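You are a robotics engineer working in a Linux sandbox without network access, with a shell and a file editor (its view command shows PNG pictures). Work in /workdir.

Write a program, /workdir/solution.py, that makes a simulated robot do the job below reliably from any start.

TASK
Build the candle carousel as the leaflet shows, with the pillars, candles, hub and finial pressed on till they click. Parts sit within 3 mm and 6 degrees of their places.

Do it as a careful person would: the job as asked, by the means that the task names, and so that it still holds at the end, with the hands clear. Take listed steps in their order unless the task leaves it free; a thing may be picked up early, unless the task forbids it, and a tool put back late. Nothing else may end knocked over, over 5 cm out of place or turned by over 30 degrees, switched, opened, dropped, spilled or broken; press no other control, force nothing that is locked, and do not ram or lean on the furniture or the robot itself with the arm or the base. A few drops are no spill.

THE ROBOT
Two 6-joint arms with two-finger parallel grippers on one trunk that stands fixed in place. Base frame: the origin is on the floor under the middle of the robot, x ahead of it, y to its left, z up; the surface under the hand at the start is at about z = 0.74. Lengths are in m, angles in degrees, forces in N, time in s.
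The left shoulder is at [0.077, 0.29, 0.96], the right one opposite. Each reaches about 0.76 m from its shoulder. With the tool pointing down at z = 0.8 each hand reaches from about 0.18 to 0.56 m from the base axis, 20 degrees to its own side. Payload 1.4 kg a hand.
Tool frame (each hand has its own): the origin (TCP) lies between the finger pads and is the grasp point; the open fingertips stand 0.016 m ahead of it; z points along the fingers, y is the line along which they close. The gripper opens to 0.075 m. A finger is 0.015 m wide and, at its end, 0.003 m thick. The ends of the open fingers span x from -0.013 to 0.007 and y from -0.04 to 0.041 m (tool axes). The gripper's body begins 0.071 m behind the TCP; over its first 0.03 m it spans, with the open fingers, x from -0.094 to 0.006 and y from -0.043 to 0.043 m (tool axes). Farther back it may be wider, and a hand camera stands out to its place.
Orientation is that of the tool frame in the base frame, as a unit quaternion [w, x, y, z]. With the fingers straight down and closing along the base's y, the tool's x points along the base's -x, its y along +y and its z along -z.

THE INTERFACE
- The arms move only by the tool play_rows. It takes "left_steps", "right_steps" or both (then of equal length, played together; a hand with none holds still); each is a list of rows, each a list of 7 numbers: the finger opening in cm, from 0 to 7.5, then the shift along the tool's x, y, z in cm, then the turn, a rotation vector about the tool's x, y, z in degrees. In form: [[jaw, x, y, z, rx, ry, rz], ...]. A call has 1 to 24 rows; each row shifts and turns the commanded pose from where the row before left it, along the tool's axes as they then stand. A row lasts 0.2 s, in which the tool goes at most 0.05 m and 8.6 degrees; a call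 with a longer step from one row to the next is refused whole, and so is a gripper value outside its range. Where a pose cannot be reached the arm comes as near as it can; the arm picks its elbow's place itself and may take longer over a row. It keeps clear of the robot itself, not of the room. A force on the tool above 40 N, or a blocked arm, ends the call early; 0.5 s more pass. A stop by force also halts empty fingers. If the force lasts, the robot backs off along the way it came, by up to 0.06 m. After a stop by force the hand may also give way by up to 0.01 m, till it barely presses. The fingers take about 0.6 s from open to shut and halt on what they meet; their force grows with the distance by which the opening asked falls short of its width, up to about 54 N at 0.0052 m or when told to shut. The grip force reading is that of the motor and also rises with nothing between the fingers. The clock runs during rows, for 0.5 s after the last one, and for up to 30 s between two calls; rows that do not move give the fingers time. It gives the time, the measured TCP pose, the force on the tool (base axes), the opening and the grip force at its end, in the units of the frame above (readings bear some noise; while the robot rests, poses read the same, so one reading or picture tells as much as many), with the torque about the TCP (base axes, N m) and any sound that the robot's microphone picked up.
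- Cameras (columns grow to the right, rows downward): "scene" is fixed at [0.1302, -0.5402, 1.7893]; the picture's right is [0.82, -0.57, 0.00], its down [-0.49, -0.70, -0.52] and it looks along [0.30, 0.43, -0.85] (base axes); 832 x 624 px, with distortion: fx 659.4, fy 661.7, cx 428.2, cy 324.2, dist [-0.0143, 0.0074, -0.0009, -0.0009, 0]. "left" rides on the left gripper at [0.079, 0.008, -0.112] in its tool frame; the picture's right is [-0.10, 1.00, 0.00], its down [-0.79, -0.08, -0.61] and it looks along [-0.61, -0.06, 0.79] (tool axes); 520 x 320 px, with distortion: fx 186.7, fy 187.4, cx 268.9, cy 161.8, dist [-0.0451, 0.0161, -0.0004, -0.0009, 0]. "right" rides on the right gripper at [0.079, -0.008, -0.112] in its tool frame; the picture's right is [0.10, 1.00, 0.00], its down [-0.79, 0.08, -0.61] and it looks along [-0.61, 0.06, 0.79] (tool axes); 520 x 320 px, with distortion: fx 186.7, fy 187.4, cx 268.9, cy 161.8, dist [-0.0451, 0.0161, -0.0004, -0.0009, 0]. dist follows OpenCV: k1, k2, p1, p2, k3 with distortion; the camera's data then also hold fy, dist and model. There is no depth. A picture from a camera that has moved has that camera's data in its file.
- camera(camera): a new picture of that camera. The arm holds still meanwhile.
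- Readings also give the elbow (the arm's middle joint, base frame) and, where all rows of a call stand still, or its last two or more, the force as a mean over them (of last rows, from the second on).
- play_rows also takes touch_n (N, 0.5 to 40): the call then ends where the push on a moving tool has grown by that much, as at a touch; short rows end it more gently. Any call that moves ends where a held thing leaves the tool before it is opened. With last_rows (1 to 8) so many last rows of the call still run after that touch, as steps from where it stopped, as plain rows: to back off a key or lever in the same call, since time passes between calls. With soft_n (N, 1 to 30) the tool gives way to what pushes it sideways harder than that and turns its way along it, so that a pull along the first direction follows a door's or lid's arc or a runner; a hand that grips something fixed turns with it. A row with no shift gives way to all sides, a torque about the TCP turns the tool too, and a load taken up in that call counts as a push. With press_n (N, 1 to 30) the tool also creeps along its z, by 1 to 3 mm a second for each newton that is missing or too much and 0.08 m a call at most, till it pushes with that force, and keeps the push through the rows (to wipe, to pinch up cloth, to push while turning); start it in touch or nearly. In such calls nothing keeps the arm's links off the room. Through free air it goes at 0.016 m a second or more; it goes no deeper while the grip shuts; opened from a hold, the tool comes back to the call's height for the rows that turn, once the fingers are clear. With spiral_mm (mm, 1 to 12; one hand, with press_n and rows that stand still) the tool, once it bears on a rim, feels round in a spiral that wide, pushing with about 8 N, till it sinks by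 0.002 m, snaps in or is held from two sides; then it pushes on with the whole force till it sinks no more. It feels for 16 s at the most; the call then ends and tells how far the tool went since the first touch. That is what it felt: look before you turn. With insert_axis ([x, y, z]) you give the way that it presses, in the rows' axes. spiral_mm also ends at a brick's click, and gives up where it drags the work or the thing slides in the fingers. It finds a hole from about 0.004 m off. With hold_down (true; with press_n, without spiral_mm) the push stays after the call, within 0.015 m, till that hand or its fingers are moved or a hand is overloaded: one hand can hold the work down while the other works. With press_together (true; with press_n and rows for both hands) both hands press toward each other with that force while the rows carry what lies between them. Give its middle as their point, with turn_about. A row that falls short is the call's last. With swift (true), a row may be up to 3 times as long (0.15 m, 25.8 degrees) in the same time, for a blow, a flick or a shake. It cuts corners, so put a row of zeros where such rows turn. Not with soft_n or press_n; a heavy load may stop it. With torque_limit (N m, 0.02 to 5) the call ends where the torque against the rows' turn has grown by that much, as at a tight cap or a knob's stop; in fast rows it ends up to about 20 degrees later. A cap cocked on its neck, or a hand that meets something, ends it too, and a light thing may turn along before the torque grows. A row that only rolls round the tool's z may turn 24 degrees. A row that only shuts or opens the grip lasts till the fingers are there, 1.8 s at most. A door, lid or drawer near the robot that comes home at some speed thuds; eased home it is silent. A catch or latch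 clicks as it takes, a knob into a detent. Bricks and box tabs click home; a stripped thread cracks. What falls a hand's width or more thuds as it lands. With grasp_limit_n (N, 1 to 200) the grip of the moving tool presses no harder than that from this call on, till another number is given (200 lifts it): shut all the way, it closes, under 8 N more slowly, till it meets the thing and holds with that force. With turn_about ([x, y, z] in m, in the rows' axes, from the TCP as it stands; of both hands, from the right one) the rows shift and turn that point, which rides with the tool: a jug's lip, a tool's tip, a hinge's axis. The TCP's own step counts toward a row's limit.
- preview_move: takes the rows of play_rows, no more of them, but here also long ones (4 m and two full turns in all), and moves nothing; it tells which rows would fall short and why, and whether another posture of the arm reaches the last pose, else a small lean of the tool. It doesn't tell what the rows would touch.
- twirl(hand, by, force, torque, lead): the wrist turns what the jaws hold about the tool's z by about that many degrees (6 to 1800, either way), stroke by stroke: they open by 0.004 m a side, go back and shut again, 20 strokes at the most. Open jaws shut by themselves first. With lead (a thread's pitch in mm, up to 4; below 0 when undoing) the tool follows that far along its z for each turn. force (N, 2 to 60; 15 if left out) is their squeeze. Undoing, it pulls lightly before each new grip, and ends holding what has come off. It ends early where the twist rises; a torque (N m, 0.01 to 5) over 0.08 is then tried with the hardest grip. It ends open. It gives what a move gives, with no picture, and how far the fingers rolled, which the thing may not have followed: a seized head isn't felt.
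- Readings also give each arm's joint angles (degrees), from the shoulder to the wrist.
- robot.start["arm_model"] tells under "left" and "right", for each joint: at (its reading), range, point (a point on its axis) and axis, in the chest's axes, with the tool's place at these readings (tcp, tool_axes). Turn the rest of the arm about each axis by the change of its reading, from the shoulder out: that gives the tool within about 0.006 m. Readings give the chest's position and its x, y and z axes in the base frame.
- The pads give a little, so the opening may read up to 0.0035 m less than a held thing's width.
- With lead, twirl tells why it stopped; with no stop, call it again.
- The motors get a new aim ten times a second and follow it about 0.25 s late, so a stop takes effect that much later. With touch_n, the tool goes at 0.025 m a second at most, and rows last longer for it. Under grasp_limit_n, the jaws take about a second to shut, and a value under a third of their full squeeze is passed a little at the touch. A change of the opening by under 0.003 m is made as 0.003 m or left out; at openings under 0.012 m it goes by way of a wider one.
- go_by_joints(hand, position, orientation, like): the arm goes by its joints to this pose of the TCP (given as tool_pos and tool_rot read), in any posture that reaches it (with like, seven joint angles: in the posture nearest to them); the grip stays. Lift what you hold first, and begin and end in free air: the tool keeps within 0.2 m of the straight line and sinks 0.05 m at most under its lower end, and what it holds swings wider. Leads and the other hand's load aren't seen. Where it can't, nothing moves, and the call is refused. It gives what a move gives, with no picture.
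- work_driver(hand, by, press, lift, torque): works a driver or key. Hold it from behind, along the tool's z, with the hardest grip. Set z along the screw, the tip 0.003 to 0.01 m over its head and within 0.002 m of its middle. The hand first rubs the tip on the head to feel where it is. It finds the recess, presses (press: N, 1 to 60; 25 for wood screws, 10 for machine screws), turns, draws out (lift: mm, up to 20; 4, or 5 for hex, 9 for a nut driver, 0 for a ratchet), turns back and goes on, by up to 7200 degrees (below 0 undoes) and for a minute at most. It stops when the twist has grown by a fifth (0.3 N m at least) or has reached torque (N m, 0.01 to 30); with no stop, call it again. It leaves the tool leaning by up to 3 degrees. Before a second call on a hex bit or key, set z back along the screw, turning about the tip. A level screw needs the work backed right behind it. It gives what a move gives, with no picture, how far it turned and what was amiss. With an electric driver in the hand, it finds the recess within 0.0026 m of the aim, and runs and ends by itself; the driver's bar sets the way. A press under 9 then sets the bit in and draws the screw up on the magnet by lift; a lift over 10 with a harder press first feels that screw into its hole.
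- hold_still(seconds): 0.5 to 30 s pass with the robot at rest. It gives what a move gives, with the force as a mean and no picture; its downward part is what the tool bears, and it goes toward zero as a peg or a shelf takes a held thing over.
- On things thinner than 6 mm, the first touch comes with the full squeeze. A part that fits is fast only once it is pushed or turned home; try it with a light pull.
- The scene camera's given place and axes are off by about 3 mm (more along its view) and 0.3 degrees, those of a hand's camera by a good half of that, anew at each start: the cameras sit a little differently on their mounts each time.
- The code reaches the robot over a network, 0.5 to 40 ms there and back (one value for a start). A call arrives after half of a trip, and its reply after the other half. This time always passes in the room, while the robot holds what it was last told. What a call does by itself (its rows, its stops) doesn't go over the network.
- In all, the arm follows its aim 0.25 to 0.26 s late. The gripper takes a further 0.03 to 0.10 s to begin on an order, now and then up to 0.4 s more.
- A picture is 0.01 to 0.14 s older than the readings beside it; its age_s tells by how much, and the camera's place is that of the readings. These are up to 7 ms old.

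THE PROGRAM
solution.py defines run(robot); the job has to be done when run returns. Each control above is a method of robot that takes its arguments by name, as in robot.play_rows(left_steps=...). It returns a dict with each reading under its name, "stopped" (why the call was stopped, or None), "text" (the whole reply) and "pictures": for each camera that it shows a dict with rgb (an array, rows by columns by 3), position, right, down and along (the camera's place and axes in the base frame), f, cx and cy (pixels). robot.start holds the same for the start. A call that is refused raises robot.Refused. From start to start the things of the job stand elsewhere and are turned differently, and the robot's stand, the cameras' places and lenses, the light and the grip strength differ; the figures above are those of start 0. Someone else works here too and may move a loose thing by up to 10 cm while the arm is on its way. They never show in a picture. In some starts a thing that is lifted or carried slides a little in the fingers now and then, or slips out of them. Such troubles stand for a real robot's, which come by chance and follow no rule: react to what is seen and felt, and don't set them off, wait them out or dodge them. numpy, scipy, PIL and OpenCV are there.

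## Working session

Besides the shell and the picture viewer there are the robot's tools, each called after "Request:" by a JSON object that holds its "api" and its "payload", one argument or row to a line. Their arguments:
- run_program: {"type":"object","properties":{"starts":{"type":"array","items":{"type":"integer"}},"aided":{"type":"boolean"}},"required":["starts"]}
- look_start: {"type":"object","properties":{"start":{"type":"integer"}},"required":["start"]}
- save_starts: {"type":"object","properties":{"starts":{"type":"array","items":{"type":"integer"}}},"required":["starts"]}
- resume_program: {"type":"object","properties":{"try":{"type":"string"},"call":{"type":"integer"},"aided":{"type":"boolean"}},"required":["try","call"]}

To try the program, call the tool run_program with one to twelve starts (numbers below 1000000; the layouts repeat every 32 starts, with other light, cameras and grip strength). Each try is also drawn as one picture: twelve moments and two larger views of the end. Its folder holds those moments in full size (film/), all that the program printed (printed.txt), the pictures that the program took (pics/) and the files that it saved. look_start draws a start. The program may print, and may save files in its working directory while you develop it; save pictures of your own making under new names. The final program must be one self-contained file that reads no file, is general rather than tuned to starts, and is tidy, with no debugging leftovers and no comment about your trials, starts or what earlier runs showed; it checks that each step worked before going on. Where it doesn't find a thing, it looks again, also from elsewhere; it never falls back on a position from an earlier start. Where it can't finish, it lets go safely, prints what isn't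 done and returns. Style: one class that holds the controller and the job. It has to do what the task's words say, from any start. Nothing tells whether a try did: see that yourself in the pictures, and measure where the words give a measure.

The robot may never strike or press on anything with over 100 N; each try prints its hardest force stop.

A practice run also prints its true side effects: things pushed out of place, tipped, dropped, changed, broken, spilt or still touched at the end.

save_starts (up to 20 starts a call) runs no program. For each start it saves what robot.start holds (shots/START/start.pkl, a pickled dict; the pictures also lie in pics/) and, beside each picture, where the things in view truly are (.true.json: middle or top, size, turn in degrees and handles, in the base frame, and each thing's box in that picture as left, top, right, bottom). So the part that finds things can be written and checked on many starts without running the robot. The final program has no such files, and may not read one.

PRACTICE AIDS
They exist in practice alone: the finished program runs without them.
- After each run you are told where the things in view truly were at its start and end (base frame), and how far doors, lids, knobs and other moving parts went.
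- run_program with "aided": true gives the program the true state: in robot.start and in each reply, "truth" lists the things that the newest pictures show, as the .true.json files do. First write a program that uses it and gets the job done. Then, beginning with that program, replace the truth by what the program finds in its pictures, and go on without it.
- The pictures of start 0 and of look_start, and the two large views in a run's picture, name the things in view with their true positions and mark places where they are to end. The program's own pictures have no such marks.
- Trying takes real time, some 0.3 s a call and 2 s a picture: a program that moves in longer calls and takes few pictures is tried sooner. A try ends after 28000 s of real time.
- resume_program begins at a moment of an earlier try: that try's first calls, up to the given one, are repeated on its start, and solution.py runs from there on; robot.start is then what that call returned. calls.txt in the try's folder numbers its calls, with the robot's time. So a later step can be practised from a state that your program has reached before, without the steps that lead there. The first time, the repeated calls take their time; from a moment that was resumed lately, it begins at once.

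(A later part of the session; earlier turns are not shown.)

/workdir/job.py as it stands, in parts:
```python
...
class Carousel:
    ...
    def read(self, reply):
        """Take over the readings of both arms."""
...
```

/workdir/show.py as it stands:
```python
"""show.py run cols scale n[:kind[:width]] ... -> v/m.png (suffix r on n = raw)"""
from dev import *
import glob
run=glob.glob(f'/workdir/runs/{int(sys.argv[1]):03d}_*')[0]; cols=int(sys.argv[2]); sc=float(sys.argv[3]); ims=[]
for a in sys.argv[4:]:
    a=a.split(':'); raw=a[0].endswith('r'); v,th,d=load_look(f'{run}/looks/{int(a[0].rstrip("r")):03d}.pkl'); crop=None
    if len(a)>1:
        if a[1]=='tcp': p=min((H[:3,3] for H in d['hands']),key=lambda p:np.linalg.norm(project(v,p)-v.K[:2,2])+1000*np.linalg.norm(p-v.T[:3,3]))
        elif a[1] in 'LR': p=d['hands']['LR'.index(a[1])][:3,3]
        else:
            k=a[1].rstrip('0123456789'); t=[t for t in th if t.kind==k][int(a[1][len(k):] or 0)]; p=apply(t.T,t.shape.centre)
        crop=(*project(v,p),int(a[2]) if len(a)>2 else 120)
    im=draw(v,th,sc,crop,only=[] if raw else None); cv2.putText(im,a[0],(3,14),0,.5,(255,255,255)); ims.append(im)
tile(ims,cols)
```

```bash
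cd /workdir; cat > lg.sh <<'E'
#!/bin/bash
# lg.sh RUN[.START] pattern [from] [count] [width]
r=${1%%.*}; s='*'; [[ $1 == *.* ]] && s=${1##*.}
f=$(ls -d /workdir/runs/$(printf %03d $r)_start$s | head -1)/log.txt
grep -n -E "$2" $f | sed 's/  */ /g; s/\[ /[/g' | tail -n +${3:-1} | head -${4:-60} | cut -c1-${5:-170}
E
python3 - <<'E'
s=open('show.py').read()
s=s.replace("run=glob.glob(f'/workdir/runs/{int(sys.argv[1]):03d}_*')[0];","_r=(sys.argv[1]+'.*').split('.'); run=glob.glob(f'/workdir/runs/{int(_r[0]):03d}_start{_r[1]}')[0];")
open('show.py','w').write(s)
E
for s in 1 2 3 4 5 6; do echo "== $s"; ./lg.sh 41.$s 'TROUB|REPR|SLID|HELD|pop|thud|SEARCH|DRAG' 1 40 150; done
```

```text
== 1
84:[96] HELD UP None left hand out of reach, approached as far as the arm can: row 14 (row 14: the arm would meet the robot's body; short by 0.004 m a
85:[96] TROUBLE the left arm was held up
103:[132] SLID? 0.67 0.73 [-5.7 -0. -17.2] [-1.3 -37.9 -2.5]
107:[136] SLID? 0.66 0.79 [-1.9 -0.2 -4.2] [-1.2 -17.8 -2.5]
333:[497] SLID? 0.54 0.67 [4.1 0.3 -9. ] [-0.2 9.8 0.6]
337:[500] SLID? 0.57 0.54 [-1.4 -0.3 8.5] [0.2 -9.3 -0.5]
367:[561] play r 2 at [457.1 111.7 920.4] w 27.0 heard: pop
368:[563] play r 1 at [454.4 112.1 913.4] w 27.0 heard: pop, pop
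377:[566] REPRESS pillar [417.3 173.4 747. ] 5 6
386:[594] REPRESS pillar [433. 47.3 746.9] 5 6
396:[616] REPRESS pillar [534.5 124. 746.8] 5 6
425:[673] play r 23 {'pressing': True} at [455.5 106. 951.7] w 54.6 heard: snap, pop, pop
428:[682] play r 23 {'pressing': True} at [455.1 108.3 950.6] w 54.6 heard: pop | stops so far: 1 | stopped in row 16 (right hand): the arm was blocke
439:[687] REPRESS hub [462.2 114.8 930.7] 4 7
== 2
53:[82] SLID? 0.59 0.79 [5.1 0.1 -6.9] [-0. 5.8 1. ]
123:[204] SLID? 0.59 0.49 [-16.5 0.2 12.8] [0.5 -35.3 -1.8]
349:[596] SLID? 0.65 0.60 [7. -0. -1.8] [-17.9 36.9 -9.3]
375:[632] SLID? 0.48 0.39 [0.1 0.5 -2.6] [0.8 -1.4 -0.3]
573:[1082] TROUBLE the vane sticks in the hub
== 3
135:[205] TROUBLE the turntable is not between the jaws
152:[224] TROUBLE the turntable is not between the jaws
169:[242] TROUBLE the turntable is not between the jaws
179:[242] DRAG turntable right [550. 49.1 798.3] [446. -10.9 798.3] [0.5 -0.1 -0.9]
195:[260] SEARCH turntable [457.2 -12.6 740. ] right
219:[281] TROUBLE the turntable is not between the jaws
237:[290] TROUBLE the turntable is not between the jaws
254:[298] TROUBLE the turntable is not between the jaws
274:[316] TROUBLE the turntable is not between the jaws
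289:[323] TROUBLE the turntable is not between the jaws
305:[329] TROUBLE the turntable is not between the jaws
315:[329] TROUBLE out of the right arm's reach
322:[329] TROUBLE out of the right arm's reach
== 4
47:[61] DRAG vane left [680.1 112.2 753. ] [620.1 216.1 753. ] [0.6 -0.2 -0.8]
61:[78] DRAG vane left [595.4 103.9 749.5] [574.7 181.2 749.5] [0.5 -0.1 -0.9]
359:[578] SLID? 0.92 0.54 [-6.8 -0. 11.8] [-2.6 -1. -4.1]
362:[583] SLID? 0.46 0.19 [10.8 -0. -18.9] [-1.3 12.4 2. ]
366:[586] SLID? 0.49 0.45 [-0.3 0.2 0.9] [-1.2 0.1 -0.5]
370:[593] SLID? 0.45 0.20 [15.8 -0.2 -16.1] [-0.9 10.5 -0.1]
371:[608] play r 2 at [505.5 5.5 920.5] w 25.2 heard: pop
376:[621] SLID? 0.52 0.22 [17. -0.2 -15.9] [-0.4 11.7 1.1]
380:[633] SLID? 0.64 0.25 [22.5 -0. -16. ] [-0.3 17.1 -0.4]
384:[646] SLID? 0.63 0.26 [11.8 -0.4 0.7] [-1.8 7.6 -3.5]
388:[658] SLID? 0.63 0.57 [2.2 -0.2 -4.7] [-3.7 0.5 -1.7]
392:[674] SLID? 0.67 0.33 [14.7 0. -23.2] [1. 8.9 -3.7]
396:[696] SLID? 0.66 0.14 [10.9 -0.1 -10.6] [-1. 4.8 3. ]
403:[727] SLID? 0.65 0.25 [17.5 0. -19.6] [0.2 10.5 -0.1]
404:[732] play r 2 at [511.5 8.2 920.9] w 25.2 heard: pop
433:[861] play r 2 at [498.9 4. 912.3] w 25.2 heard: pop, pop, pop
459:[895] play l 2 at [504.4 15.7 955.6] w 54.8 heard: pop, pop
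487:[936] play l 2 at [542.1 -0.7 978.6] w 8.9 heard: pop
488:[936] play l 2 at [538.6 1.3 969.2] w 8.9 heard: pop
497:[941] REPRESS pillar [480.4 77.8 747.1] 5 7
507:[961] REPRESS pillar [583.8 5.2 747.2] 6 7
527:[987] SLID? 0.71 0.60 [-1.8 0.2 -5.2] [0.3 -2.6 0. ]
641:[1147] DRAG vane left [586.2 124.6 742.8] [565.5 201.9 742.8] [0.2 -0.7 -0.6]
679:[1213] SLID? 0.56 0.55 [-0.6 -0.1 1.3] [-0.5 -0.4 0.4]
692:[1223] TROUBLE the vane lies otherwise than expected
702:[1226] TROUBLE the vane lies otherwise than expected
712:[1230] TROUBLE the vane lies otherwise than expected
721:[1233] TROUBLE the vane lies otherwise than expected
778:[1355] TROUBLE the jaws missed the vane
788:[1357] TROUBLE the vane lies otherwise than expected
== 5
167:[199] SLID? 0.60 0.99 [1.6 -0. -14.4] [-0.9 -17. -2.4]
169:[199] TROUBLE there is no place for the tree
175:[204] TROUBLE there is no place for the tree
181:[209] TROUBLE there is no place for the tree
187:[213] TROUBLE there is no place for the tree
193:[217] TROUBLE there is no place for the tree
199:[221] TROUBLE there is no place for the tree
206:[226] TROUBLE there is no place for the tree
213:[229] TROUBLE there is no place for the tree
220:[233] TROUBLE there is no place for the tree
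227:[237] TROUBLE there is no place for the tree
234:[241] TROUBLE there is no place for the tree
== 6
440:[700] HELD UP stopped in row 2 (left hand): the force on the tool passed its limit at 40 N (the readings are from after the stop); the commanded p
441:[700] TROUBLE the left arm was held up
477:[741] TROUBLE the vane lies otherwise than expected
598:[943] play r 23 {'pressing': True} at [405.6 108.8 981.5] w 17.7 heard: snap, pop, pop, pop | stops so far: 2, the hardest at 40 N | stopped in ro
```

```bash
cd /workdir; sed -n '70,125p' runs/041_start1/log.txt | sed 's/  */ /g; s/\[ /[/g' | cut -c1-260
```

```text
[86] DOUBT vane 0.10/24 -0.22 0.24 [254.7 692.7 751.5]
[86] DOUBT vane 0.02/30 -0.54 0.54 [546.1 758.7 770.5]

[86] CHECKPOINT c55 call 55 real 75 robot 42
[86] STEP tree
[86] LOOK 19 scene moved [-0.1 0.1 -0.2 -0. -0. 0. ] 0.48s bloc 0.33/80 pill 0.31/28 pill 0.51/61 cand 0.00/16 tree 0.00/44
[86] DOUBT block 0.33/80 0.09 1.00 [313.8 -285.2 740. ]
[86] DOUBT pillar 0.31/28 0.04 0.98 [388. -107.6 749.9]
[86] DOUBT pillar 0.51/61 0.26 0.96 [389.1 -159.4 749.9]
[86] DOUBT candle 0.00/16 0.04 0.70 [334.2 -160.8 745.9]
[86] SIGHT vane 1.00 new [408.5 704.6 771.1] False 
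[86] DOUBT tree 0.57/32 0.22 1.00 [464.3 -136. 739.6]
[86] DOUBT tree 0.00/44 -0.01 1.00 [374.7 -213.5 755.4]
[86] MOVE tree left cost 0.8 from [224.1 -289.9 739.6] to turntable [454.1 147.8 768.3] grip [0. 0. 37.] [0.8 0. -0.6] 
[96] HELD UP None left hand out of reach, approached as far as the arm can: row 14 (row 14: the arm would meet the robot's body; short by 0.004 m and 0.0 degrees) [226.6 -255.1 812. ] [-0.1, 0.0, 0.5]
[96] TROUBLE the left arm was held up

[96] CHECKPOINT c60 call 60 real 84 robot 49
[96] STEP tree
[96] LOOK 20 scene moved [0.1 -0.2 0.3 0. 0. 0. ] 0.40s vane 0.02/58
[96] DOUBT vane 0.02/58 -0.71 1.00 [407. 701.6 771.1]
[96] SIGHT vane 0.98 was 0.02 [288.3 392. 764.7] True [-118.7 -309.6 -6.4]
[96] SIGHT vane 1.18 new [386.3 631.2 752.6] False 
[96] MOVE tree right cost 1.0 from [224.1 -289.9 739.6] to turntable [436. 91.8 768.2] grip [0. 0. 24.] [-0.2 0. -1. ] 
[117] LOOK 21 right moved [-0.2 0.3 -0.3 -0.2 -0.3 -0. ] 0.46s 
[117] confirm tree 0.70/81 True [-0.1 -0.4 -0. ] [-0.5 -0.1 0.2]
[119] LOOK 22 right moved [-0.3 0.5 -0.2 0.1 0.1 0. ] 0.36s 
[119] near 0.71/105
[123] shut 24.5 24.0 [-0.4 -0.2 -0.2]
[124] LOOK 23 right moved [-0.1 -0.2 0. -0.1 0. -0. ] 0.72s tree 0.72/81
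[124] load 0.72/81
[132] LOOK 24 right moved [-0.2 -2.1 0.3 0. -0.2 0.1] 0.57s tree 0.48/80
[132] load 0.48/80
[132] SLID? 0.67 0.73 [-5.7 -0. -17.2] [-1.3 -37.9 -2.5]
[132] LOOK 25 scene moved [0.2 -0.2 0.3 0. 0. 0. ] 0.94s pill 0.00/35 bloc 0.00/45 pill 0.22/49 pill 0.42/63 cand 0.00/18 tree 0.26/44 vane 0.02/45
[136] LOOK 26 right moved [-0.1 0.8 1.7 0.3 -0.1 0.1] 0.69s tree 0.45/78
[136] load 0.45/78
[136] SLID? 0.66 0.79 [-1.9 -0.2 -4.2] [-1.2 -17.8 -2.5]
[140] down 5 -0.1,-0.2,-1.9/0 -0.2,-0.2,-7.7/0
[140] home [-0.1 -0.2 0.6] [0. -0.3 0.2]
[142] push 1 [-0.1 0.3 -0.4] -1
[145] LOOK 27 right moved [-0.1 -0.8 -2. -0.1 0. -0.1] 0.43s 
[145] RELEASED tree 0.60/83 [-0. 0.1 0.5] tilt 1.2

[145] CHECKPOINT c87 call 87 real 111 robot 68
[145] STEP tree
[145] LOOK 28 scene moved [0.3 -0.2 0.3 0. 0. 0. ] 0.58s pill 0.10/44 turn 0.37/95 bloc 0.32/61 pill 0.45/46 pill 0.49/60 cand 0.00/20 tree 0.49/44 vane 0.02/46
[145] DOUBT block 0.32/61 0.03 1.00 [313.8 -285.7 740. ]
[145] DOUBT pillar 0.10/44 0.00 0.95 [386.4 -55.9 749.3]
[145] DOUBT pillar 0.45/46 0.19 0.98 [387.9 -107.9 749.4]
[145] DOUBT pillar 0.49/60 0.53 0.96 [389.4 -159.9 749.6]
[145] DOUBT candle 0.00/20 0.04 0.71 [334.3 -161.4 746. ]
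[145] DOUBT vane 0.02/46 -0.57 0.90 [386.5 631.1 752.9]
[145] SIGHT vane 1.18 was 0.02 [415.5 556.1 752.6] False [29. -75.1 -0.4]
[145] DOUBT tree 0.49/44 0.48 1.00 [374.7 -213.5 755.3]
[145] MOVE tree left cost 0.9 from [464.4 -136.4 739.8] to turntable [452.9 147.4 768.5] grip [0. 0. 37.] [0.8 0. -0.6] 
```

```bash
cd /workdir; sed -n '322,470p' runs/041_start1/log.txt | grep -v -E 'LOOK|^$|CHECKP' | sed 's/  */ /g; s/\[ /[/g' | cut -c1-330
```

```text
[476] MOVE candle left cost 0.6 from [333.6 -110.2 745.9] to base [364.1 102.6 759.6] grip [0. 0. 45.] [0.5 0. -0.9] 
[483] confirm candle 0.80/64 True [0. -0.1 -0.1] [-0. 0. -0.1]
[485] near 0.73/78
[488] shut 12.4 13.8 [-0.1 -0.6 0. ]
[493] DRAWN rack 0.92/326 [-1.6 -1.7 15.5] [-0.4 0.3 -0.4]
[497] load 0.42/58
[497] SLID? 0.54 0.67 [4.1 0.3 -9. ] [-0.2 9.8 0.6]
[500] load 0.43/58
[500] SLID? 0.57 0.54 [-1.4 -0.3 8.5] [0.2 -9.3 -0.5]
[511] down 16 0.7,-0.3,2.5/0 1.5,0.6,1.2/0 0.8,-0.1,-0.8/0 1.2,0.6,-1.7/0 0.8,0.0,-1.6/0 0.2,-0.1,-2.1/1 0.4,0.2,-2.7/2 0.8,0.3,-2.4/1 0.3,-0.2,-3.1/2 0.5,-0.1,-2.9/1 -0.4,-0.4,-6.1/2 -0.2,-0.7,-10.9/1
[511] home [-0.1 -0.7 1.1] [-0.2 0.2 0.1]
[516] play l 21 {'pressing': True} at [362. 102.5 806.8] w 12.7 heard: snap
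[516] push 16 [0.4 -0.6 -0.7] 0
[518] RELEASED candle 0.62/66 [-0. -0. -0.3] tilt 0.1
[518] STEP yoke
[518] DOUBT hub 0.06/72 0.09 1.00 [265.9 137.1 739.8]
[518] DOUBT finial 0.45/19 0.15 1.00 [239.5 31.9 748.6]
[518] MOVE yoke right cost 4.3 from [632.6 -260.2 739.6] to base [462.1 115. 887.6] grip [0. 0. 19.] [-0.2 0.7 -0.6] 
[530] DOUBT vane 0.55/17 -0.01 0.48 [551.2 375.3 752.4]
[530] confirm yoke 0.84/379 True [0. -0. -0.] [-0.2 -0.1 0. ]
[532] near 0.71/411
[538] shut 27.0 27.4 [1.3 0.1 0.9]
[540] load 0.69/396
[544] load 0.66/367
[547] load 0.62/371
[554] down 11 -2.9,0.5,3.1/0 0.5,-0.5,3.4/0 0.7,0.4,2.8/0 0.5,0.4,1.9/0 0.4,0.2,0.3/0 -0.0,-0.6,-2.6/0 -0.1,-0.8,-5.4/0 0.1,-0.3,-7.0/0 -0.6,-0.6,-9.4/0
[556] load 0.67/348
[561] play r 2 at [457.1 111.7 920.4] w 27.0 heard: pop
[563] play r 1 at [454.4 112.1 913.4] w 27.0 heard: pop, pop
[563] down 10 0.0,0.1,2.8/0 0.4,1.0,2.1/0 0.5,0.7,0.4/0 0.4,0.8,0.4/0 0.4,0.3,-0.9/1 0.2,0.0,-0.7/1 -1.2,-0.0,-3.1/2 -2.6,0.5,-8.0/1
[563] home [-2.6 0.5 1.8] [-0.7 0.8 0.4]
[564] play r 1 at [455.6 111.5 913.9] w 40.9 heard: snap, snap
[566] RELEASED yoke 0.77/374 [-0. 0.1 -0.2] tilt 0.3
[566] STEP hub
[566] REPRESS pillar [417.3 173.4 747. ] 5 6
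[566] DOUBT block 0.38/82 0.13 1.00 [313.4 -286.4 739.9]
[586] push 15 [-0.9 0.8 0.8] -1
[591] push 20 [-0.4 1.9 1. ] -1
[594] STEP hub
[594] REPRESS pillar [433. 47.3 746.9] 5 6
[594] DOUBT base 0.54/216 0.31 0.57 [461.6 114.6 740.4]
[594] DOUBT hub 0.03/54 0.04 1.00 [266. 137. 739.8]
[609] push 15 [-1. -0.2 0.9] -1
[614] push 20 [-0.3 0.4 0.8] -1
[616] STEP hub
[616] REPRESS pillar [534.5 124. 746.8] 5 6
[616] DOUBT hub 0.04/41 0.06 1.00 [266. 136.9 739.7]
[632] play l 20 {'pressing': True} at [527. 129.1 914.2] w 0.0 heard: snap
[632] push 15 [-1.5 -1.2 0.4] 0
[633] STEP hub
[633] DOUBT hub 0.14/43 0.10 1.00 [266. 136.9 739.8]
[633] MOVE hub right cost 0.6 from [266. 136.9 739.8] to turntable [462. 115. 931.] grip [0. 0. 20.] [0.8 0. -0.6] 
[648] DOUBT leaflet 0.00/15 0.00 0.00 [647.1 127.4 744. ]
[648] DOUBT vane 0.14/13 0.10 0.30 [180.5 687.2 752.1]
[648] DOUBT finial 0.51/94 0.68 1.00 [239.5 31.9 748.6]
[648] confirm hub 0.61/156 True [-0. 0. -0.] [0.1 -0.1 -0. ]
[651] near 0.64/180
[657] shut 54.6 56.0 [0.4 -0.7 -1.1]
[659] load 0.69/154
[663] load 0.91/166
[665] load 0.91/152
[668] down 4 -2.2,0.5,0.6/0 -0.1,-0.5,0.3/0 -2.5,-2.7,-5.5/1 -1.1,-3.0,-9.3/1
[668] home [-1.1 -3. 2.5] [-0.9 1. 0. ]
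[673] play r 23 {'pressing': True} at [455.5 106. 951.7] w 54.6 heard: snap, pop, pop
[673] push 20 [-1.2 -0.8 -3.5] -2
[678] push 24 [-3.3 0.3 -3.8] -2
[682] play r 23 {'pressing': True} at [455.1 108.3 950.6] w 54.6 heard: pop | stops so far: 1 | stopped in row 16 (right hand): the arm was blocked; the commanded pose is now the measured one
[682] push 28 [-1.6 1.6 -4.6] -3
[685] play r 23 {'pressing': True} at [453.5 107.8 949.5] w 54.6 stops so far: 2 | stopped in row 15 (right hand): the arm was blocked; the commanded pose is now the measured one
[685] push 28 [-3.3 1.1 -5.7] -3
[687] spin hub 12 [0 -1 -2 -2 -1 -1 -1 0 -1 -2 0 0 -1 -1 0 0 -1 0 -1 0 -1]
[687] RELEASED hub 0.72/110 [-0. -0. -0.3] tilt 0.0
[687] DOUBT vane 0.57/63 0.34 1.00 [180.5 687.3 751.8]
[687] STEP vane
[687] REPRESS hub [462.2 114.8 930.7] 4 7
[692] confirm hub 0.89/74 True [0.2 0.1 -0.2] [-0. 0.1 -0. ]
[694] near 0.93/85
[701] shut 54.9 56.0 [-0.1 -0.3 0.7]
[701] home [0.1 -0.1 -0.4] [-0. -0.1 0. ]
[701] Traceback (most recent call last):
 File "solution.py", line 11, in run
 try: s.run()
 ~~~~~^^
 File "/workdir/job.py", line 2189, in run
 self.build()
 ~~~~~~~~~~^^
 File "/workdir/job.py", line 2175, in build
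 self.press_again()
 ~~~~~~~~~~~~~~~~^^
 File "/workdir/job.py", line 2109, in press_again
 self.push_home(move.arm, part.seat, move.arm.hand.T, self.clicks + 1, 3)
 ~~~~~~~~~~~~~~^^^^^^^^^^^^^^^^^^^^^^^^^^^^^^^^^^^^^^^^^^^^^^^^^^^^^^^^^^
 File "/workdir/job.py", line 1953, in push_home
 self.press(arm, upright, arm.load.T[:3, 3], place.force + 4 * np.arange(tries if place.clicks else 1), clicks)
 ~~~~~~~~~~^^^^^^^^^^^^^^^^^^^^^^^^^^^^^^^^^^^^^^^^^^^^^^^^^^^^^^^^^^^^^^^^^^^^^^^^^^^^^^^^^^^^^^^^^^^^^^^^^^^^
 File "/workdir/job.py", line 1960, in press
 self.play(arm, list(straining(arm, tool, point, np.r_[up, force, force, down[-2::-1], 0.5])), pressing=True)
 ~~~~~~~~~^^^^^^^^^^^^^^^^^^^^^^^^^^^^^^^^^^^^^^^^^^^^^^^^^^^^^^^^^^^^^^^^^^^^^^^^^^^^^^^^^^^^^^^^^^^^^^^^^^^
 File "/workdir/dev.py", line 90, in play
 try: r=super().play(arm,targets,**o)
 ~~~~~~~~~~~~^^^^^^^^^^^^^^^^^
 File "/workdir/job.py", line 1322, in play
 reply = self.robot.play_rows(**{arm.name + "_steps": rows}, **options)
```

```bash
cd /workdir; sed -n '530,600p' runs/041_start2/log.txt | grep -v -E '^$|CHECKP|DOUBT' | sed 's/  */ /g; s/\[ /[/g' | cut -c1-300 | head -48; tail -12 runs/041_start2/log.txt | grep -E 'line|Refu'
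```

```text
[924] LOOK 173 left moved [-0.4 -0.2 0.1 -0. -0.1 -0. ] 0.56s vane 1.00/39
[924] load 1.00/39
[945] down 28 -0.1,1.7,3.1/0 0.1,-0.9,0.2/0 1.2,-2.2,-0.2/0 1.1,-1.7,-0.8/1 1.0,-1.6,-1.1/2 0.8,-1.6,-2.2/3 -0.0,-2.2,-1.0/2 0.7,-1.8,-1.6/3 0.8,-1.7,-2.5/4 0.6,-2.2,-1.1/2 0.4,-1.6,-2.2/3 1.2,-1.8,-0.6/2 0.8,-1.9,-1.3/3 1.1,-2.0,-0.7/1 1.4,-0.6,-1.5/2 0.4,-2.3,-1.1/1 0.8,-1.1,-1.8/2 0.6,-2.5,-0.6/1
[947] LOOK 174 left moved [-0.4 -0.6 -0.3 -0.1 0.2 -0.1] 0.42s vane 0.97/39
[947] load 0.97/39
[969] down 29 0.4,0.2,0.6/0 1.9,-0.2,-0.5/0 1.3,-1.0,-0.2/0 2.0,-0.3,-0.7/1 1.2,-1.1,-1.9/2 0.4,-1.1,-1.1/1 1.6,-0.1,-1.5/2 2.2,-0.5,-2.4/3 1.5,-1.1,-1.5/2 1.6,-0.7,-2.3/3 1.8,-1.7,-0.8/1 1.2,-0.1,-2.0/2 1.6,-1.6,-0.8/1 2.0,-0.3,-1.6/2 1.8,-2.0,-0.9/1 1.8,-1.2,-1.4/2 1.4,-0.5,-2.5/3 1.6,-1.4,-1.6/2 
[971] LOOK 175 left moved [-0. 0.5 0.5 0.1 -0.1 0.1] 0.53s vane 0.99/35
[971] load 0.99/35
[990] down 25 -0.6,-0.4,1.5/0 1.0,-0.5,-0.0/0 1.0,-2.0,-0.3/0 0.9,-2.2,-0.8/1 1.0,-1.4,-1.4/2 0.9,-2.4,-0.4/1 0.7,-2.1,-1.2/2 -0.7,-1.9,-0.7/1 -0.3,-1.0,-1.2/2 0.4,0.5,-2.3/3 0.4,-1.8,-1.1/2 0.1,-2.4,-1.4/3 -0.4,-1.2,-2.5/4 0.0,-2.6,-1.3/2 -0.1,-2.4,-2.3/3 0.6,-2.3,-1.2/2 0.4,-1.8,-1.6/3 0.4,-0.6,-2
[992] LOOK 176 left moved [-0.1 -0.6 0.4 -0.1 0. -0.1] 0.50s vane 1.00/38
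[992] load 1.00/38
[1009] down 22 0.1,0.1,2.0/0 1.3,-0.3,0.6/0 1.4,-0.4,0.6/0 1.2,-0.5,0.2/1 1.4,-1.5,-0.3/2 1.1,0.1,-1.1/3 1.2,-0.0,-0.6/2 0.8,0.3,-1.3/3 1.0,-0.9,-0.3/1 1.2,0.7,-1.0/2 1.6,0.4,-0.0/1 1.4,0.0,-1.3/2 1.5,-0.7,-0.4/1 1.6,-0.7,-0.9/2 1.0,1.1,-1.8/3 0.8,-1.6,-1.0/2 1.4,-0.8,-1.5/3 1.0,-0.5,-2.0/4
[1011] LOOK 177 left moved [-0.3 -0.6 -0.4 -0. 0.1 -0.1] 0.51s vane 0.99/36
[1011] load 0.99/36
[1027] down 21 -0.9,0.3,1.9/0 -0.7,-0.2,-1.3/0 -0.1,-0.1,-4.8/0 1.4,-0.0,-5.7/0 1.6,-0.5,-6.0/0 1.3,-0.6,-6.8/1 -0.2,-2.0,-6.0/1 0.7,-0.5,-6.9/2 -0.2,-1.6,-6.5/1 -0.2,0.1,-7.6/2 1.3,0.5,-6.5/1 0.1,1.4,-7.4/2 0.3,0.1,-7.0/1 -0.5,0.7,-7.9/2 0.5,1.0,-7.1/1 -0.3,0.6,-7.9/2 -0.2,-0.5,-7.5/1
[1027] home [-1.1 2.3 4.5] [-0.1 -0.3 -0. ]
[1029] push 2.5 [0.8 0.9 0.3] -1
[1031] LOOK 178 left moved [-0.1 -1.1 0.5 0.1 0.1 -0.1] 0.63s 
[1031] RELEASED vane 0.85/102 [0.6 0.6 3.3] tilt 3.8
[1031] STEP vane
[1031] LOOK 179 scene moved [0. -0. 0. 0. 0. 0.] 0.56s yoke 0.48/97
[1031] POKE vane 60 cost 0.2
[1037] LOOK 180 left moved [0.4 1.1 -0.6 0. -0.1 0.3] 0.60s yoke 0.49/108 fing 0.16/59 fing 0.36/53
[1045] spin turntable -3 [-184 -180 -173 -156 -116 -26 0 -106 -141 -155 -169 -179 -174 -181 -185]
[1045] LOOK 181 left moved [0.7 1. 0.7 -0.1 0. 0.2] 0.64s yoke 0.55/157 fing 0.12/58 fing 0.29/52
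[1045] STEP vane
[1045] LOOK 182 scene moved [0. 0. 0. -0. 0. -0.] 0.52s yoke 0.00/23
[1045] MOVE vane left cost 0.9 from [470. 95.2 966.9] to hub [471.1 94.9 960.3] grip [21. 0. 5.4] [-0.5 0. -0.9] 
[1051] LOOK 183 left moved [0.3 1.1 0.2 0.2 -0.1 0.1] 0.55s yoke 0.49/151
[1051] confirm vane 0.80/189 True [-0.3 0.2 0.3] [0. -0.8 -0.4]
[1054] LOOK 184 left moved [-0. 0.4 0.5 -0. -0.1 -0.1] 0.52s yoke 0.52/154 fing 0.54/111
[1054] near 0.75/165
[1056] shut 9.0 9.8 [-0.8 0.2 -0.8]
[1061] LOOK 185 left moved [-0.3 -0.3 0.2 -0. -0.2 -0.1] 0.54s vane 0.53/58 yoke 0.48/113 vane 0.71/135 hub 0.27/16
[1061] DRAWN hub 0.27/16 [2.9 -3.4 24.6] [-0.7 -0.9 -0.3]
[1069] LOOK 186 left moved [-0.4 -0.2 1. 0.2 -0.1 0. ] 0.42s yoke 0.48/108 vane 0.72/134
[1069] DRAWN hub 0.20/14 [3.7 0.1 27.7] [-0.6 -1.4 0. ]
[1077] LOOK 187 left moved [-0. 0. -0. 0.2 -0.1 -0.1] 0.54s yoke 0.48/105 vane 0.72/133
[1077] DRAWN hub 0.21/14 [2.9 -0.6 28.8] [-0.7 -1.5 -0.1]
[1082] TROUBLE the vane sticks in the hub
[1082] STEP vane
[1082] LOOK 188 scene moved [0. -0. 0. 0. 0. 0.] 0.51s yoke 0.09/21 cand 0.37/16
[1082] MOVE vane left cost 0.7 from [470.6 95.2 968. ] to hub [471.7 95.1 960.3] grip [21. 0. 5.4] [-0.5 0. -0.9] 
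[1084] LOOK 189 left moved [0.3 0.4 0.1 0.1 0.1 0. ] 0.52s yoke 0.53/166
[1084] confirm vane 0.78/204 True [-1.3 0.8 -0.1] [-2.3 -3.8 1. ]
[1086] LOOK 190 left moved [-0.1 0.4 0.3 0. -0.1 -0. ] 0.60s vane 0.47/177
[1086] near 0.77/193
[1088] shut 9.0 9.8 [0.1 -0.8 -0. ]
  File "/workdir/job.py", line 1322, in play
  File "/workdir/dev.py", line 38, in g
Refused: row 1 steps farther than a row can; nothing moved
```

```bash
cd /workdir; sed -n '40,140p' runs/041_start3/log.txt | grep -v -E '^$|CHECKP' | sed 's/  */ /g; s/\[ /[/g' | cut -c1-300 | head -70
```

```text
[45] LOOK 7 right moved [4.6 -11.1 -4.4 -2.2 2.8 0.4] 1.43s cand 0.11/40
[45] DOUBT candle 0.11/40 -0.51 0.85 [413.1 -192.6 766.4]
[45] SIGHT candle 0.83 was 0.11 [404.2 -227.1 746. ] True [-9. -34.5 -20.4]
[48] LOOK 8 right moved [0.6 -1.6 -1.6 -0.1 0. 0.2] 0.76s 
[55] LOOK 9 right moved [2.1 6.8 0.8 -0.1 0.2 0.3] 0.52s 
[58] LOOK 10 right moved [-0.1 -2.2 0.8 0. -0.1 -0.7] 1.07s vane 0.04/54
[58] DOUBT turntable 0.57/22 -0.00 0.01 [388.6 -435.9 740.9]
[58] DOUBT vane 0.04/54 -0.56 0.74 [834. 186.3 752.8]
[58] SIGHT vane 0.86 was 0.04 [887.9 276.1 751.1] False [53.9 89.8 -1.7]
[62] STEP turntable
[62] LOOK 11 scene moved [0.7 0.1 -0.4 -0. 0. -0. ] 0.68s tree 0.03/16 bloc 0.23/39 vane 0.23/66
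[62] DOUBT block 0.23/39 -0.02 0.99 [358.5 -388.3 740. ]
[62] DOUBT vane 0.23/66 0.24 1.00 [890.7 274.5 752.1]
[62] SIGHT vane 1.23 was 0.23 [889.2 298.8 751.8] False [-1.5 24.2 -0.3]
[62] DOUBT tree 0.03/16 -0.01 1.00 [559.5 -163.9 739.5]
[62] MOVE turntable right cost 0.6 from [388.7 -435.9 740.9] to base [560.7 1.5 744.4] grip [0. 0. 100.] [0.9 0. -0.3] 
[66] LOOK 12 right moved [2.8 0. 0.8 0. -0.2 0.2] 0.55s 
[66] confirm turntable 0.80/280 True [0.2 -0. 0.2] [-0. -0.2 0.2]
[68] LOOK 13 right moved [0.8 0.7 -0.8 0. -0. 0. ] 0.25s 
[68] near 0.81/301
[74] shut 14.3 14.2 [-1. -0.2 0.6]
[76] LOOK 14 right moved [-0. -0. -0.1 -0.1 0.3 0. ] 0.24s turn 0.77/250
[76] load 0.77/250
[81] LOOK 15 right moved [0.8 -0.3 -1.6 0.3 0.7 0.4] 0.28s turn 0.77/306 vane 0.13/50
[81] load 0.77/306
[81] LOOK 16 scene moved [0.5 -0.1 -0. -0. 0. 0. ] 0.53s pill 0.02/17 pill 0.00/18 bloc 0.20/45 vane 0.00/60
[83] LOOK 17 right moved [0.1 0.2 0.2 -0. 0.2 0.2] 0.26s turn 0.79/303 vane 0.12/49
[83] load 0.79/303
[112] down 30 -3.0,-4.4,1.3/0 -3.6,-1.7,1.1/0 -2.8,-1.1,0.2/1 -2.2,-0.9,1.1/1 -2.8,-0.9,0.7/2 -3.0,-1.6,0.0/3 -2.7,-1.0,1.1/1 -2.4,-2.2,0.2/2 -2.3,-0.9,-0.2/1 -2.9,-0.5,-0.3/2 -3.1,-0.5,-2.1/3 -1.9,0.3,-1.2/2 -2.3,0.6,-1.5/3 -1.7,-0.5,-2.5/4 -1.9,0.5,-2.0/2 -1.9,0.4,-2.7/3 -1.5,1.1,-1.6/2 -1.3,-0.2,
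[112] home [-2.3 0.7 7.6] [-0.6 0.8 -0.1]
[114] push 1 [1.4 0.2 -1.8] -1
[116] spin turntable -33 [-13 -13 -12 -13 -12 -10 -8 -5 -3 0 -1 -5 -8 -13 -13 -14 -12 -14 -14 -11 -13 -11 -12 -10 -11 -11 -10 -11 -9 -7 -8 -10 -10 -9 -10 -11 -11 -12 -12 -14 -13]
[116] LOOK 18 right moved [0.9 -0.6 0.1 0.1 0.2 -0.2] 0.33s turn 0.55/333 vane 0.03/51
[116] RELEASED turntable 0.55/333 [0. 0. 3.5] tilt 4.8
[116] DOUBT turntable 0.55/333 0.68 0.77 [560. 2.3 747.9]
[116] DOUBT vane 0.03/51 -0.95 0.96 [889.2 298.9 751.9]
[116] SIGHT vane 1.08 was 0.03 [756.8 402.3 753.4] False [-132.4 103.4 1.5]
[116] STEP turntable
[116] LOOK 19 scene moved [0.4 -0.1 -0.1 -0. 0. 0. ] 0.46s pill 0.09/16 bloc 0.26/34 turn 0.25/104 vane 0.11/57
[116] DOUBT turntable 0.25/104 0.34 0.70 [560. 2. 747.9]
[116] SIGHT turntable 0.85 was 0.25 [563.2 -3.8 740. ] False [3.2 -5.8 -7.9]
[116] DOUBT block 0.26/34 -0.02 1.00 [358.6 -388.4 740. ]
[116] DOUBT pillar 0.09/16 -0.01 0.98 [449.6 -287.8 750.2]
[116] DOUBT vane 0.11/57 0.02 1.00 [758.9 402.1 752.9]
[116] SIGHT vane 1.19 was 0.11 [768. 422.3 754.2] False [9.1 20.2 1.2]
[116] MOVE turntable left cost 0.6 from [563.2 -3.8 740. ] to base [560. 1.9 744.4] grip [0. 0. 100.] [0.9 0. -0.3] 
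[133] LOOK 20 left moved [1.5 -1.8 -1.2 -0.3 0. -0.1] 0.62s 
[133] confirm turntable 0.90/327 True [-2. 4. 3.3] [-0.1 0.5 4. ]
[135] LOOK 21 left moved [0.3 0.3 -0.5 -0. -0. -0.1] 0.43s 
[135] near 0.81/336
[137] shut 13.9 14.2 [0.4 0. 0.6]
[139] LOOK 22 left moved [-0.6 -0.6 -1.6 0. 0.2 -0.1] 0.82s base 0.40/43 turn 0.84/299
[139] load 0.84/299
[141] LOOK 23 left moved [-0.7 -1.2 -0.5 0. 0.1 -0.3] 0.65s base 0.33/46 turn 0.81/297
[141] load 0.81/297
[141] LOOK 24 scene moved [0.4 -0.1 -0.1 -0. 0. -0. ] 0.72s base 0.19/271 pill 0.46/64 pill 0.32/56 tree 0.12/26 pill 0.48/42
[143] LOOK 25 left moved [0.2 -0.5 1.4 -0.2 -0.2 0.1] 0.34s base 0.17/24 turn 0.82/296
[143] load 0.82/296
[153] down 12 -0.7,0.6,2.8/0 -0.1,0.1,1.4/0 0.4,-0.4,1.4/0 1.3,-0.5,0.9/1 1.2,-0.4,1.2/2 0.4,-0.6,0.1/3 0.7,-1.2,0.8/2 1.0,0.0,0.7/3 0.6,-0.2,-0.4/4 1.3,-0.6,0.4/2 -0.2,-2.6,-0.1/3
[157] LOOK 26 left moved [0.1 0.1 -0.7 -0. -0. 0.1] 0.63s turn 0.83/294
[157] load 0.83/294
[162] down 7 -2.3,3.2,0.8/0 -3.5,1.8,-0.5/0 -2.1,1.3,-0.0/0 -2.8,0.8,-0.6/1 -2.3,1.9,-0.8/2 -2.2,1.6,-1.1/3
[166] LOOK 27 left moved [0.3 0.4 -0.2 0. 0. -0. ] 0.48s turn 0.82/298
[166] load 0.82/298
[171] down 6 -4.3,3.1,-0.9/0 -2.0,1.6,-1.4/0 -1.8,1.3,-1.8/1 -0.8,0.5,-2.4/2 0.2,1.0,-2.5/3
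[174] LOOK 28 left moved [-0.6 -1. -0.6 0. 0.2 -0.2] 0.51s turn 0.75/293
[174] load 0.75/293
[182] down 10 2.6,1.4,1.7/0 6.0,-0.2,-0.7/0 6.5,-0.9,-3.2/0 6.1,-0.9,-6.1/0 6.7,-1.2,-8.7/0 7.7,-1.7,-8.8/0 8.3,-1.6,-9.2/1 7.8,-1.7,-9.6/2 7.3,-2.3,-9.8/3
[182] home [8.6 -0.8 10.2] [0.4 0.3 -0.2]
[184] push 1 [1. -0.6 1.2] -1
```

```bash
cd /workdir; cat > stat.py <<'E'
"""stat.py RUN : per-move summary"""
import sys,glob,re
for d in sorted(glob.glob(f'/workdir/runs/{int(sys.argv[1]):03d}_start*'),key=lambda s:int(s.split('start')[1])):
    out=[];cur=None
    for l in open(d+'/log.txt'):
        w=l.split()
        if len(w)<2: continue
        if w[1]=='MOVE': out.append(' '+w[2][:3]+w[3][0].upper()+('>T' if ' to table' in l else '>'+l.split(' to ')[1][:2] if l.split(' to ')[1].split()[0] in('rack','block','tray') else '')+':')
        elif w[1]=='down': out.append(w[2]+',')
        elif w[1]=='TROUBLE': out.append('!')
        elif w[1]=='REPRESS': out.append(' RE-'+w[2][:3])
        elif w[1]=='POKE': out.append(' poke')
        elif w[1]=='DRAG': out.append(' drag')
        elif w[1]=='SEARCH': out.append('?')
        elif w[1]=='push' and float(w[2])>6: out.append('p')
        if 'heard' in l: out.append(''.join({'snap':'+','pop':'-','thud':'#'}[x] for x in re.findall('snap|pop|thud',l.split('heard')[1].split('|')[0])))
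        t=w[0]
    print(d.split('_')[-1],t,''.join(out).replace(', ',' '))
E
mv stat.py moves.py; python3 moves.py 41; cat src/a2_kinematics.py | sed -n 1,91p
```

```text
start1 Refused:  turR:16 treL:! treR:5 treL:7 treR>T: treR:10 pilL:9,+p pilR:7,+p pilL:12,p+p canL:11,+p canL:9,+p canL:16,+p yokR:11,---10,++ RE-pilpp RE-pilpp RE-pil+p hubR:4,+--pp-pp RE-hub
start2 Refused:  finL>T: turR:27 treL:12 treR:9 treL:11 pilL:9,p+p pilL:14,+p pilL:10,p+p canL:12,+p canR:10,+p canL:16,+p yokR:8,8 hubL:10,+p vanL:10,12,15,9,12,7 vanL:9 vanL:6 poke vanL:11 vanL:6 poke vanL:16,30,28,29,25,22,21 poke vanL:! vanL:
start3 [329]  turR:30 turL:12,7,6,10 turR:! turL:! turR:! drag? turL:! turL:! turL:! turR:! turR:! turR:! turR:! turR:!
start4 [1448]  drag drag turR:13,9 treR:13 treL:8 poke treL:9 pilR:7,+p pilR:13,p+p pilR:14,p+p canL:18,+p canR:7,15,+p canR:9,+p yokR:8,-+30,10,12,11,14,21,9,19,-+18,11,13,11,11,10,13,11,16,---12,+++ hubL:--9,+++p vanL:--13 RE-pilp+p RE-pil+p vanL:6 vanL:7 poke vanL:7 poke poke vanL:7 drag poke poke vanL: vanL:! vanL:! vanL:! vanL:! poke poke poke poke poke vanL:! vanL:! poke vanL:7 finR:12,p+p
start5 [241]  vanL>T: turR:10 treR:8,7 treR:8 treR:!!!!!!!!!!!
start6 [945]  finR>T: vanL>T: turR:12,9 treR:11 treL:10 treL:13,9 pilL:12,+p pilR:12,p+p pilL:10,8,12,p+p canL:11,+p canL:9,+p canR:11,+p yokR:6,11 hubR:10,9,+p vanL:10 vanL:! vanL:9 vanL:! vanL:9 vanR:5 poke vanL:12 vanL:9 finR:13,ppp+---p+++
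from a_geometry import *
# ---------------------------------------------------------------- arm kinematics

SIDE = {"left": -1, "right": 1}
SHOULDER = np.array([0.0201, 0, 0.0409])                    # from the first joint
UPPER_ARM, FOREARM, WRIST_LINK = 0.264, np.array([0.245, 0, 0.06]), 0.0741
WRIST_TO_TCP = np.array([0.0441, 0, 0.1663])                # tool axes
FLANGE_TO_TOOL = np.array([[0, 0, 1], [0, 1, 0], [-1, 0, 0.0]])
JOINT_RANGE = np.array([(-110, 110), (-30, 118), (2, 175), (-88, 88), (2, 178), (-118, 118)]) * DEG


def linkage(arm, q):
    """Points and axes of the six joints, and the tool's pose, for an array of joint angles."""
    side, q = SIDE[arm.name], np.moveaxis(q, -1, 0)
    turret = about(Z, side * q[0])
    upper = turret @ about(Y, q[1])
    fore = upper @ about(Y, q[2] - math.pi / 2)
    link = fore @ about(Y, q[3])
    wrist = link @ about(Z, -side * (q[4] - math.pi / 2))
    tool = wrist @ about(X, side * q[5]) @ FLANGE_TO_TOOL
    shoulder = arm.foot + turret @ SHOULDER
    elbow = shoulder + UPPER_ARM * upper[..., 2]
    knuckle = elbow + fore @ FOREARM
    centre = knuckle + WRIST_LINK * link[..., 0]
    points = np.stack([arm.foot + 0 * centre, shoulder, elbow, knuckle, centre, centre], -2)
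    axes = np.stack([side * turret[..., 2], *[turret[..., 1]] * 3, -side * link[..., 2], side * wrist[..., 0]], -2)
    return points, axes, pose(centre + tool @ WRIST_TO_TCP, tool)


def joints_for(arm, T):
    """Joint angles for an array of tool poses, and how far (rad) they stay from limits and full stretch."""
    side = SIDE[arm.name]
    centre = T[..., :3, 3] - T[..., :3, :3] @ WRIST_TO_TCP - arm.foot
    heading = np.arctan2(centre[..., 1], centre[..., 0])
    M = about(Z, -heading) @ T[..., :3, :3] @ FLANGE_TO_TOOL.T
    pitch, swivel = np.arctan2(-M[..., 2, 0], M[..., 0, 0]), np.arcsin(np.clip(M[..., 1, 0], -1, 1))
    roll = np.arctan2(-M[..., 1, 2], M[..., 1, 1])
    out = np.hypot(centre[..., 0], centre[..., 1]) - SHOULDER[0] - WRIST_LINK * np.cos(pitch)
    up = centre[..., 2] - SHOULDER[2] + WRIST_LINK * np.sin(pitch)
    length, kink = np.linalg.norm(FOREARM), math.atan2(FOREARM[2], FOREARM[0])
    cosine = (out ** 2 + up ** 2 - UPPER_ARM ** 2 - length ** 2) / (2 * UPPER_ARM * length)
    bend = np.arccos(np.clip(cosine, -1, 1))
    q2 = np.arctan2(out, up) - np.arctan2(length * np.sin(bend), UPPER_ARM + length * np.cos(bend))
    q3 = bend + kink
    q = np.stack([side * heading, q2, q3, pitch - q2 - q3 + math.pi / 2, math.pi / 2 - side * swivel, side * roll], -1)
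    room = np.minimum(q - JOINT_RANGE[:, 0], JOINT_RANGE[:, 1] - q).min(-1)
    return q, np.minimum(room, np.where(cosine < 1, 0.5 * (bend - 12 * DEG), -cosine))


# The readings miss joint offsets, sag under the arm's weight, offsets of tool and foot, and a passing slack.
LINK_MASSES = ((2, 0.65), (3, 0.6), (4, 0.35), (5, 0.7))     # the joint at which each lies, kg
SAG = np.array([0, 0, 0.5, 1.0]) * DEG                      # per N m, joints 2 to 5
SLACK = np.r_[[0.7 * MM] * 3, [0.25 * DEG] * 3]
ARM_SPREAD = np.r_[np.array([1, 1, 1, 2.5, 2.5, 2.5]) * DEG, np.array([0.15, 0.2, 1, 1.5]) * DEG,
                   [1.5 * MM] * 3, [0.5 * DEG] * 3, [5 * MM] * 3, [0.4 * DEG] * 3, SLACK]


def error_basis(arm, q):
    """How each of the errors above nudges the tool at these joint angles."""
    points, axes, T = linkage(arm, q)
    tcp, R = T[..., :3, 3], T[..., :3, :3]
    jacobian = np.concatenate([np.cross(axes, tcp[..., None, :] - points), axes], -1).swapaxes(-1, -2)
    centres = np.concatenate([points[..., :5, :], (tcp - R @ [0.044, 0, 0.1])[..., None, :]], -2)
    torque = sum((np.cross(centres[..., at, None, :] - points, -9.81 * mass * Z) * axes).sum(-1) * (np.arange(6) < at)
                 for at, mass in LINK_MASSES)
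    tool, foot, same = (np.tile(np.eye(6), q.shape[:-1] + (1, 1)) for _ in range(3))
    tool[..., :3, :3] = tool[..., 3:, 3:] = R
    foot[..., :3, 3:] = -skew(tcp - arm.foot)
    return np.concatenate([jacobian, (jacobian * torque[..., None, :])[..., 1:5], tool, foot, same], -1)


def reading_for(arm, T):
    """What the arm reads when its tool truly has the poses T."""
    reading = T
    for _ in range(2):
        reading = nudged(T, -error_basis(arm, joints_for(arm, reading)[0]) @ arm.hand.error)
    return reading


GIVE = np.array([0.75, 0.75, 0.75, 6.3, 6.3, 6.3]) * DEG     # of the soft joints, per N m


def straining(arm, tool, point, force):
    """The commands under which the soft arm, its tool truly at this pose, bears straight down at a point."""
    points, axes, _ = linkage(arm, joints_for(arm, tool)[0])
    torques = np.multiply.outer(force, np.cross(point - points, axes)[:, 2])
    return linkage(arm, joints_for(arm, reading_for(arm, tool))[0] + torques * GIVE)[2]


def tool_pose(reply, name):
    return pose(reply[name + "_tool_pos"], Rotation.from_quat(np.roll(reply[name + "_tool_rot"], -1)).as_matrix())
```

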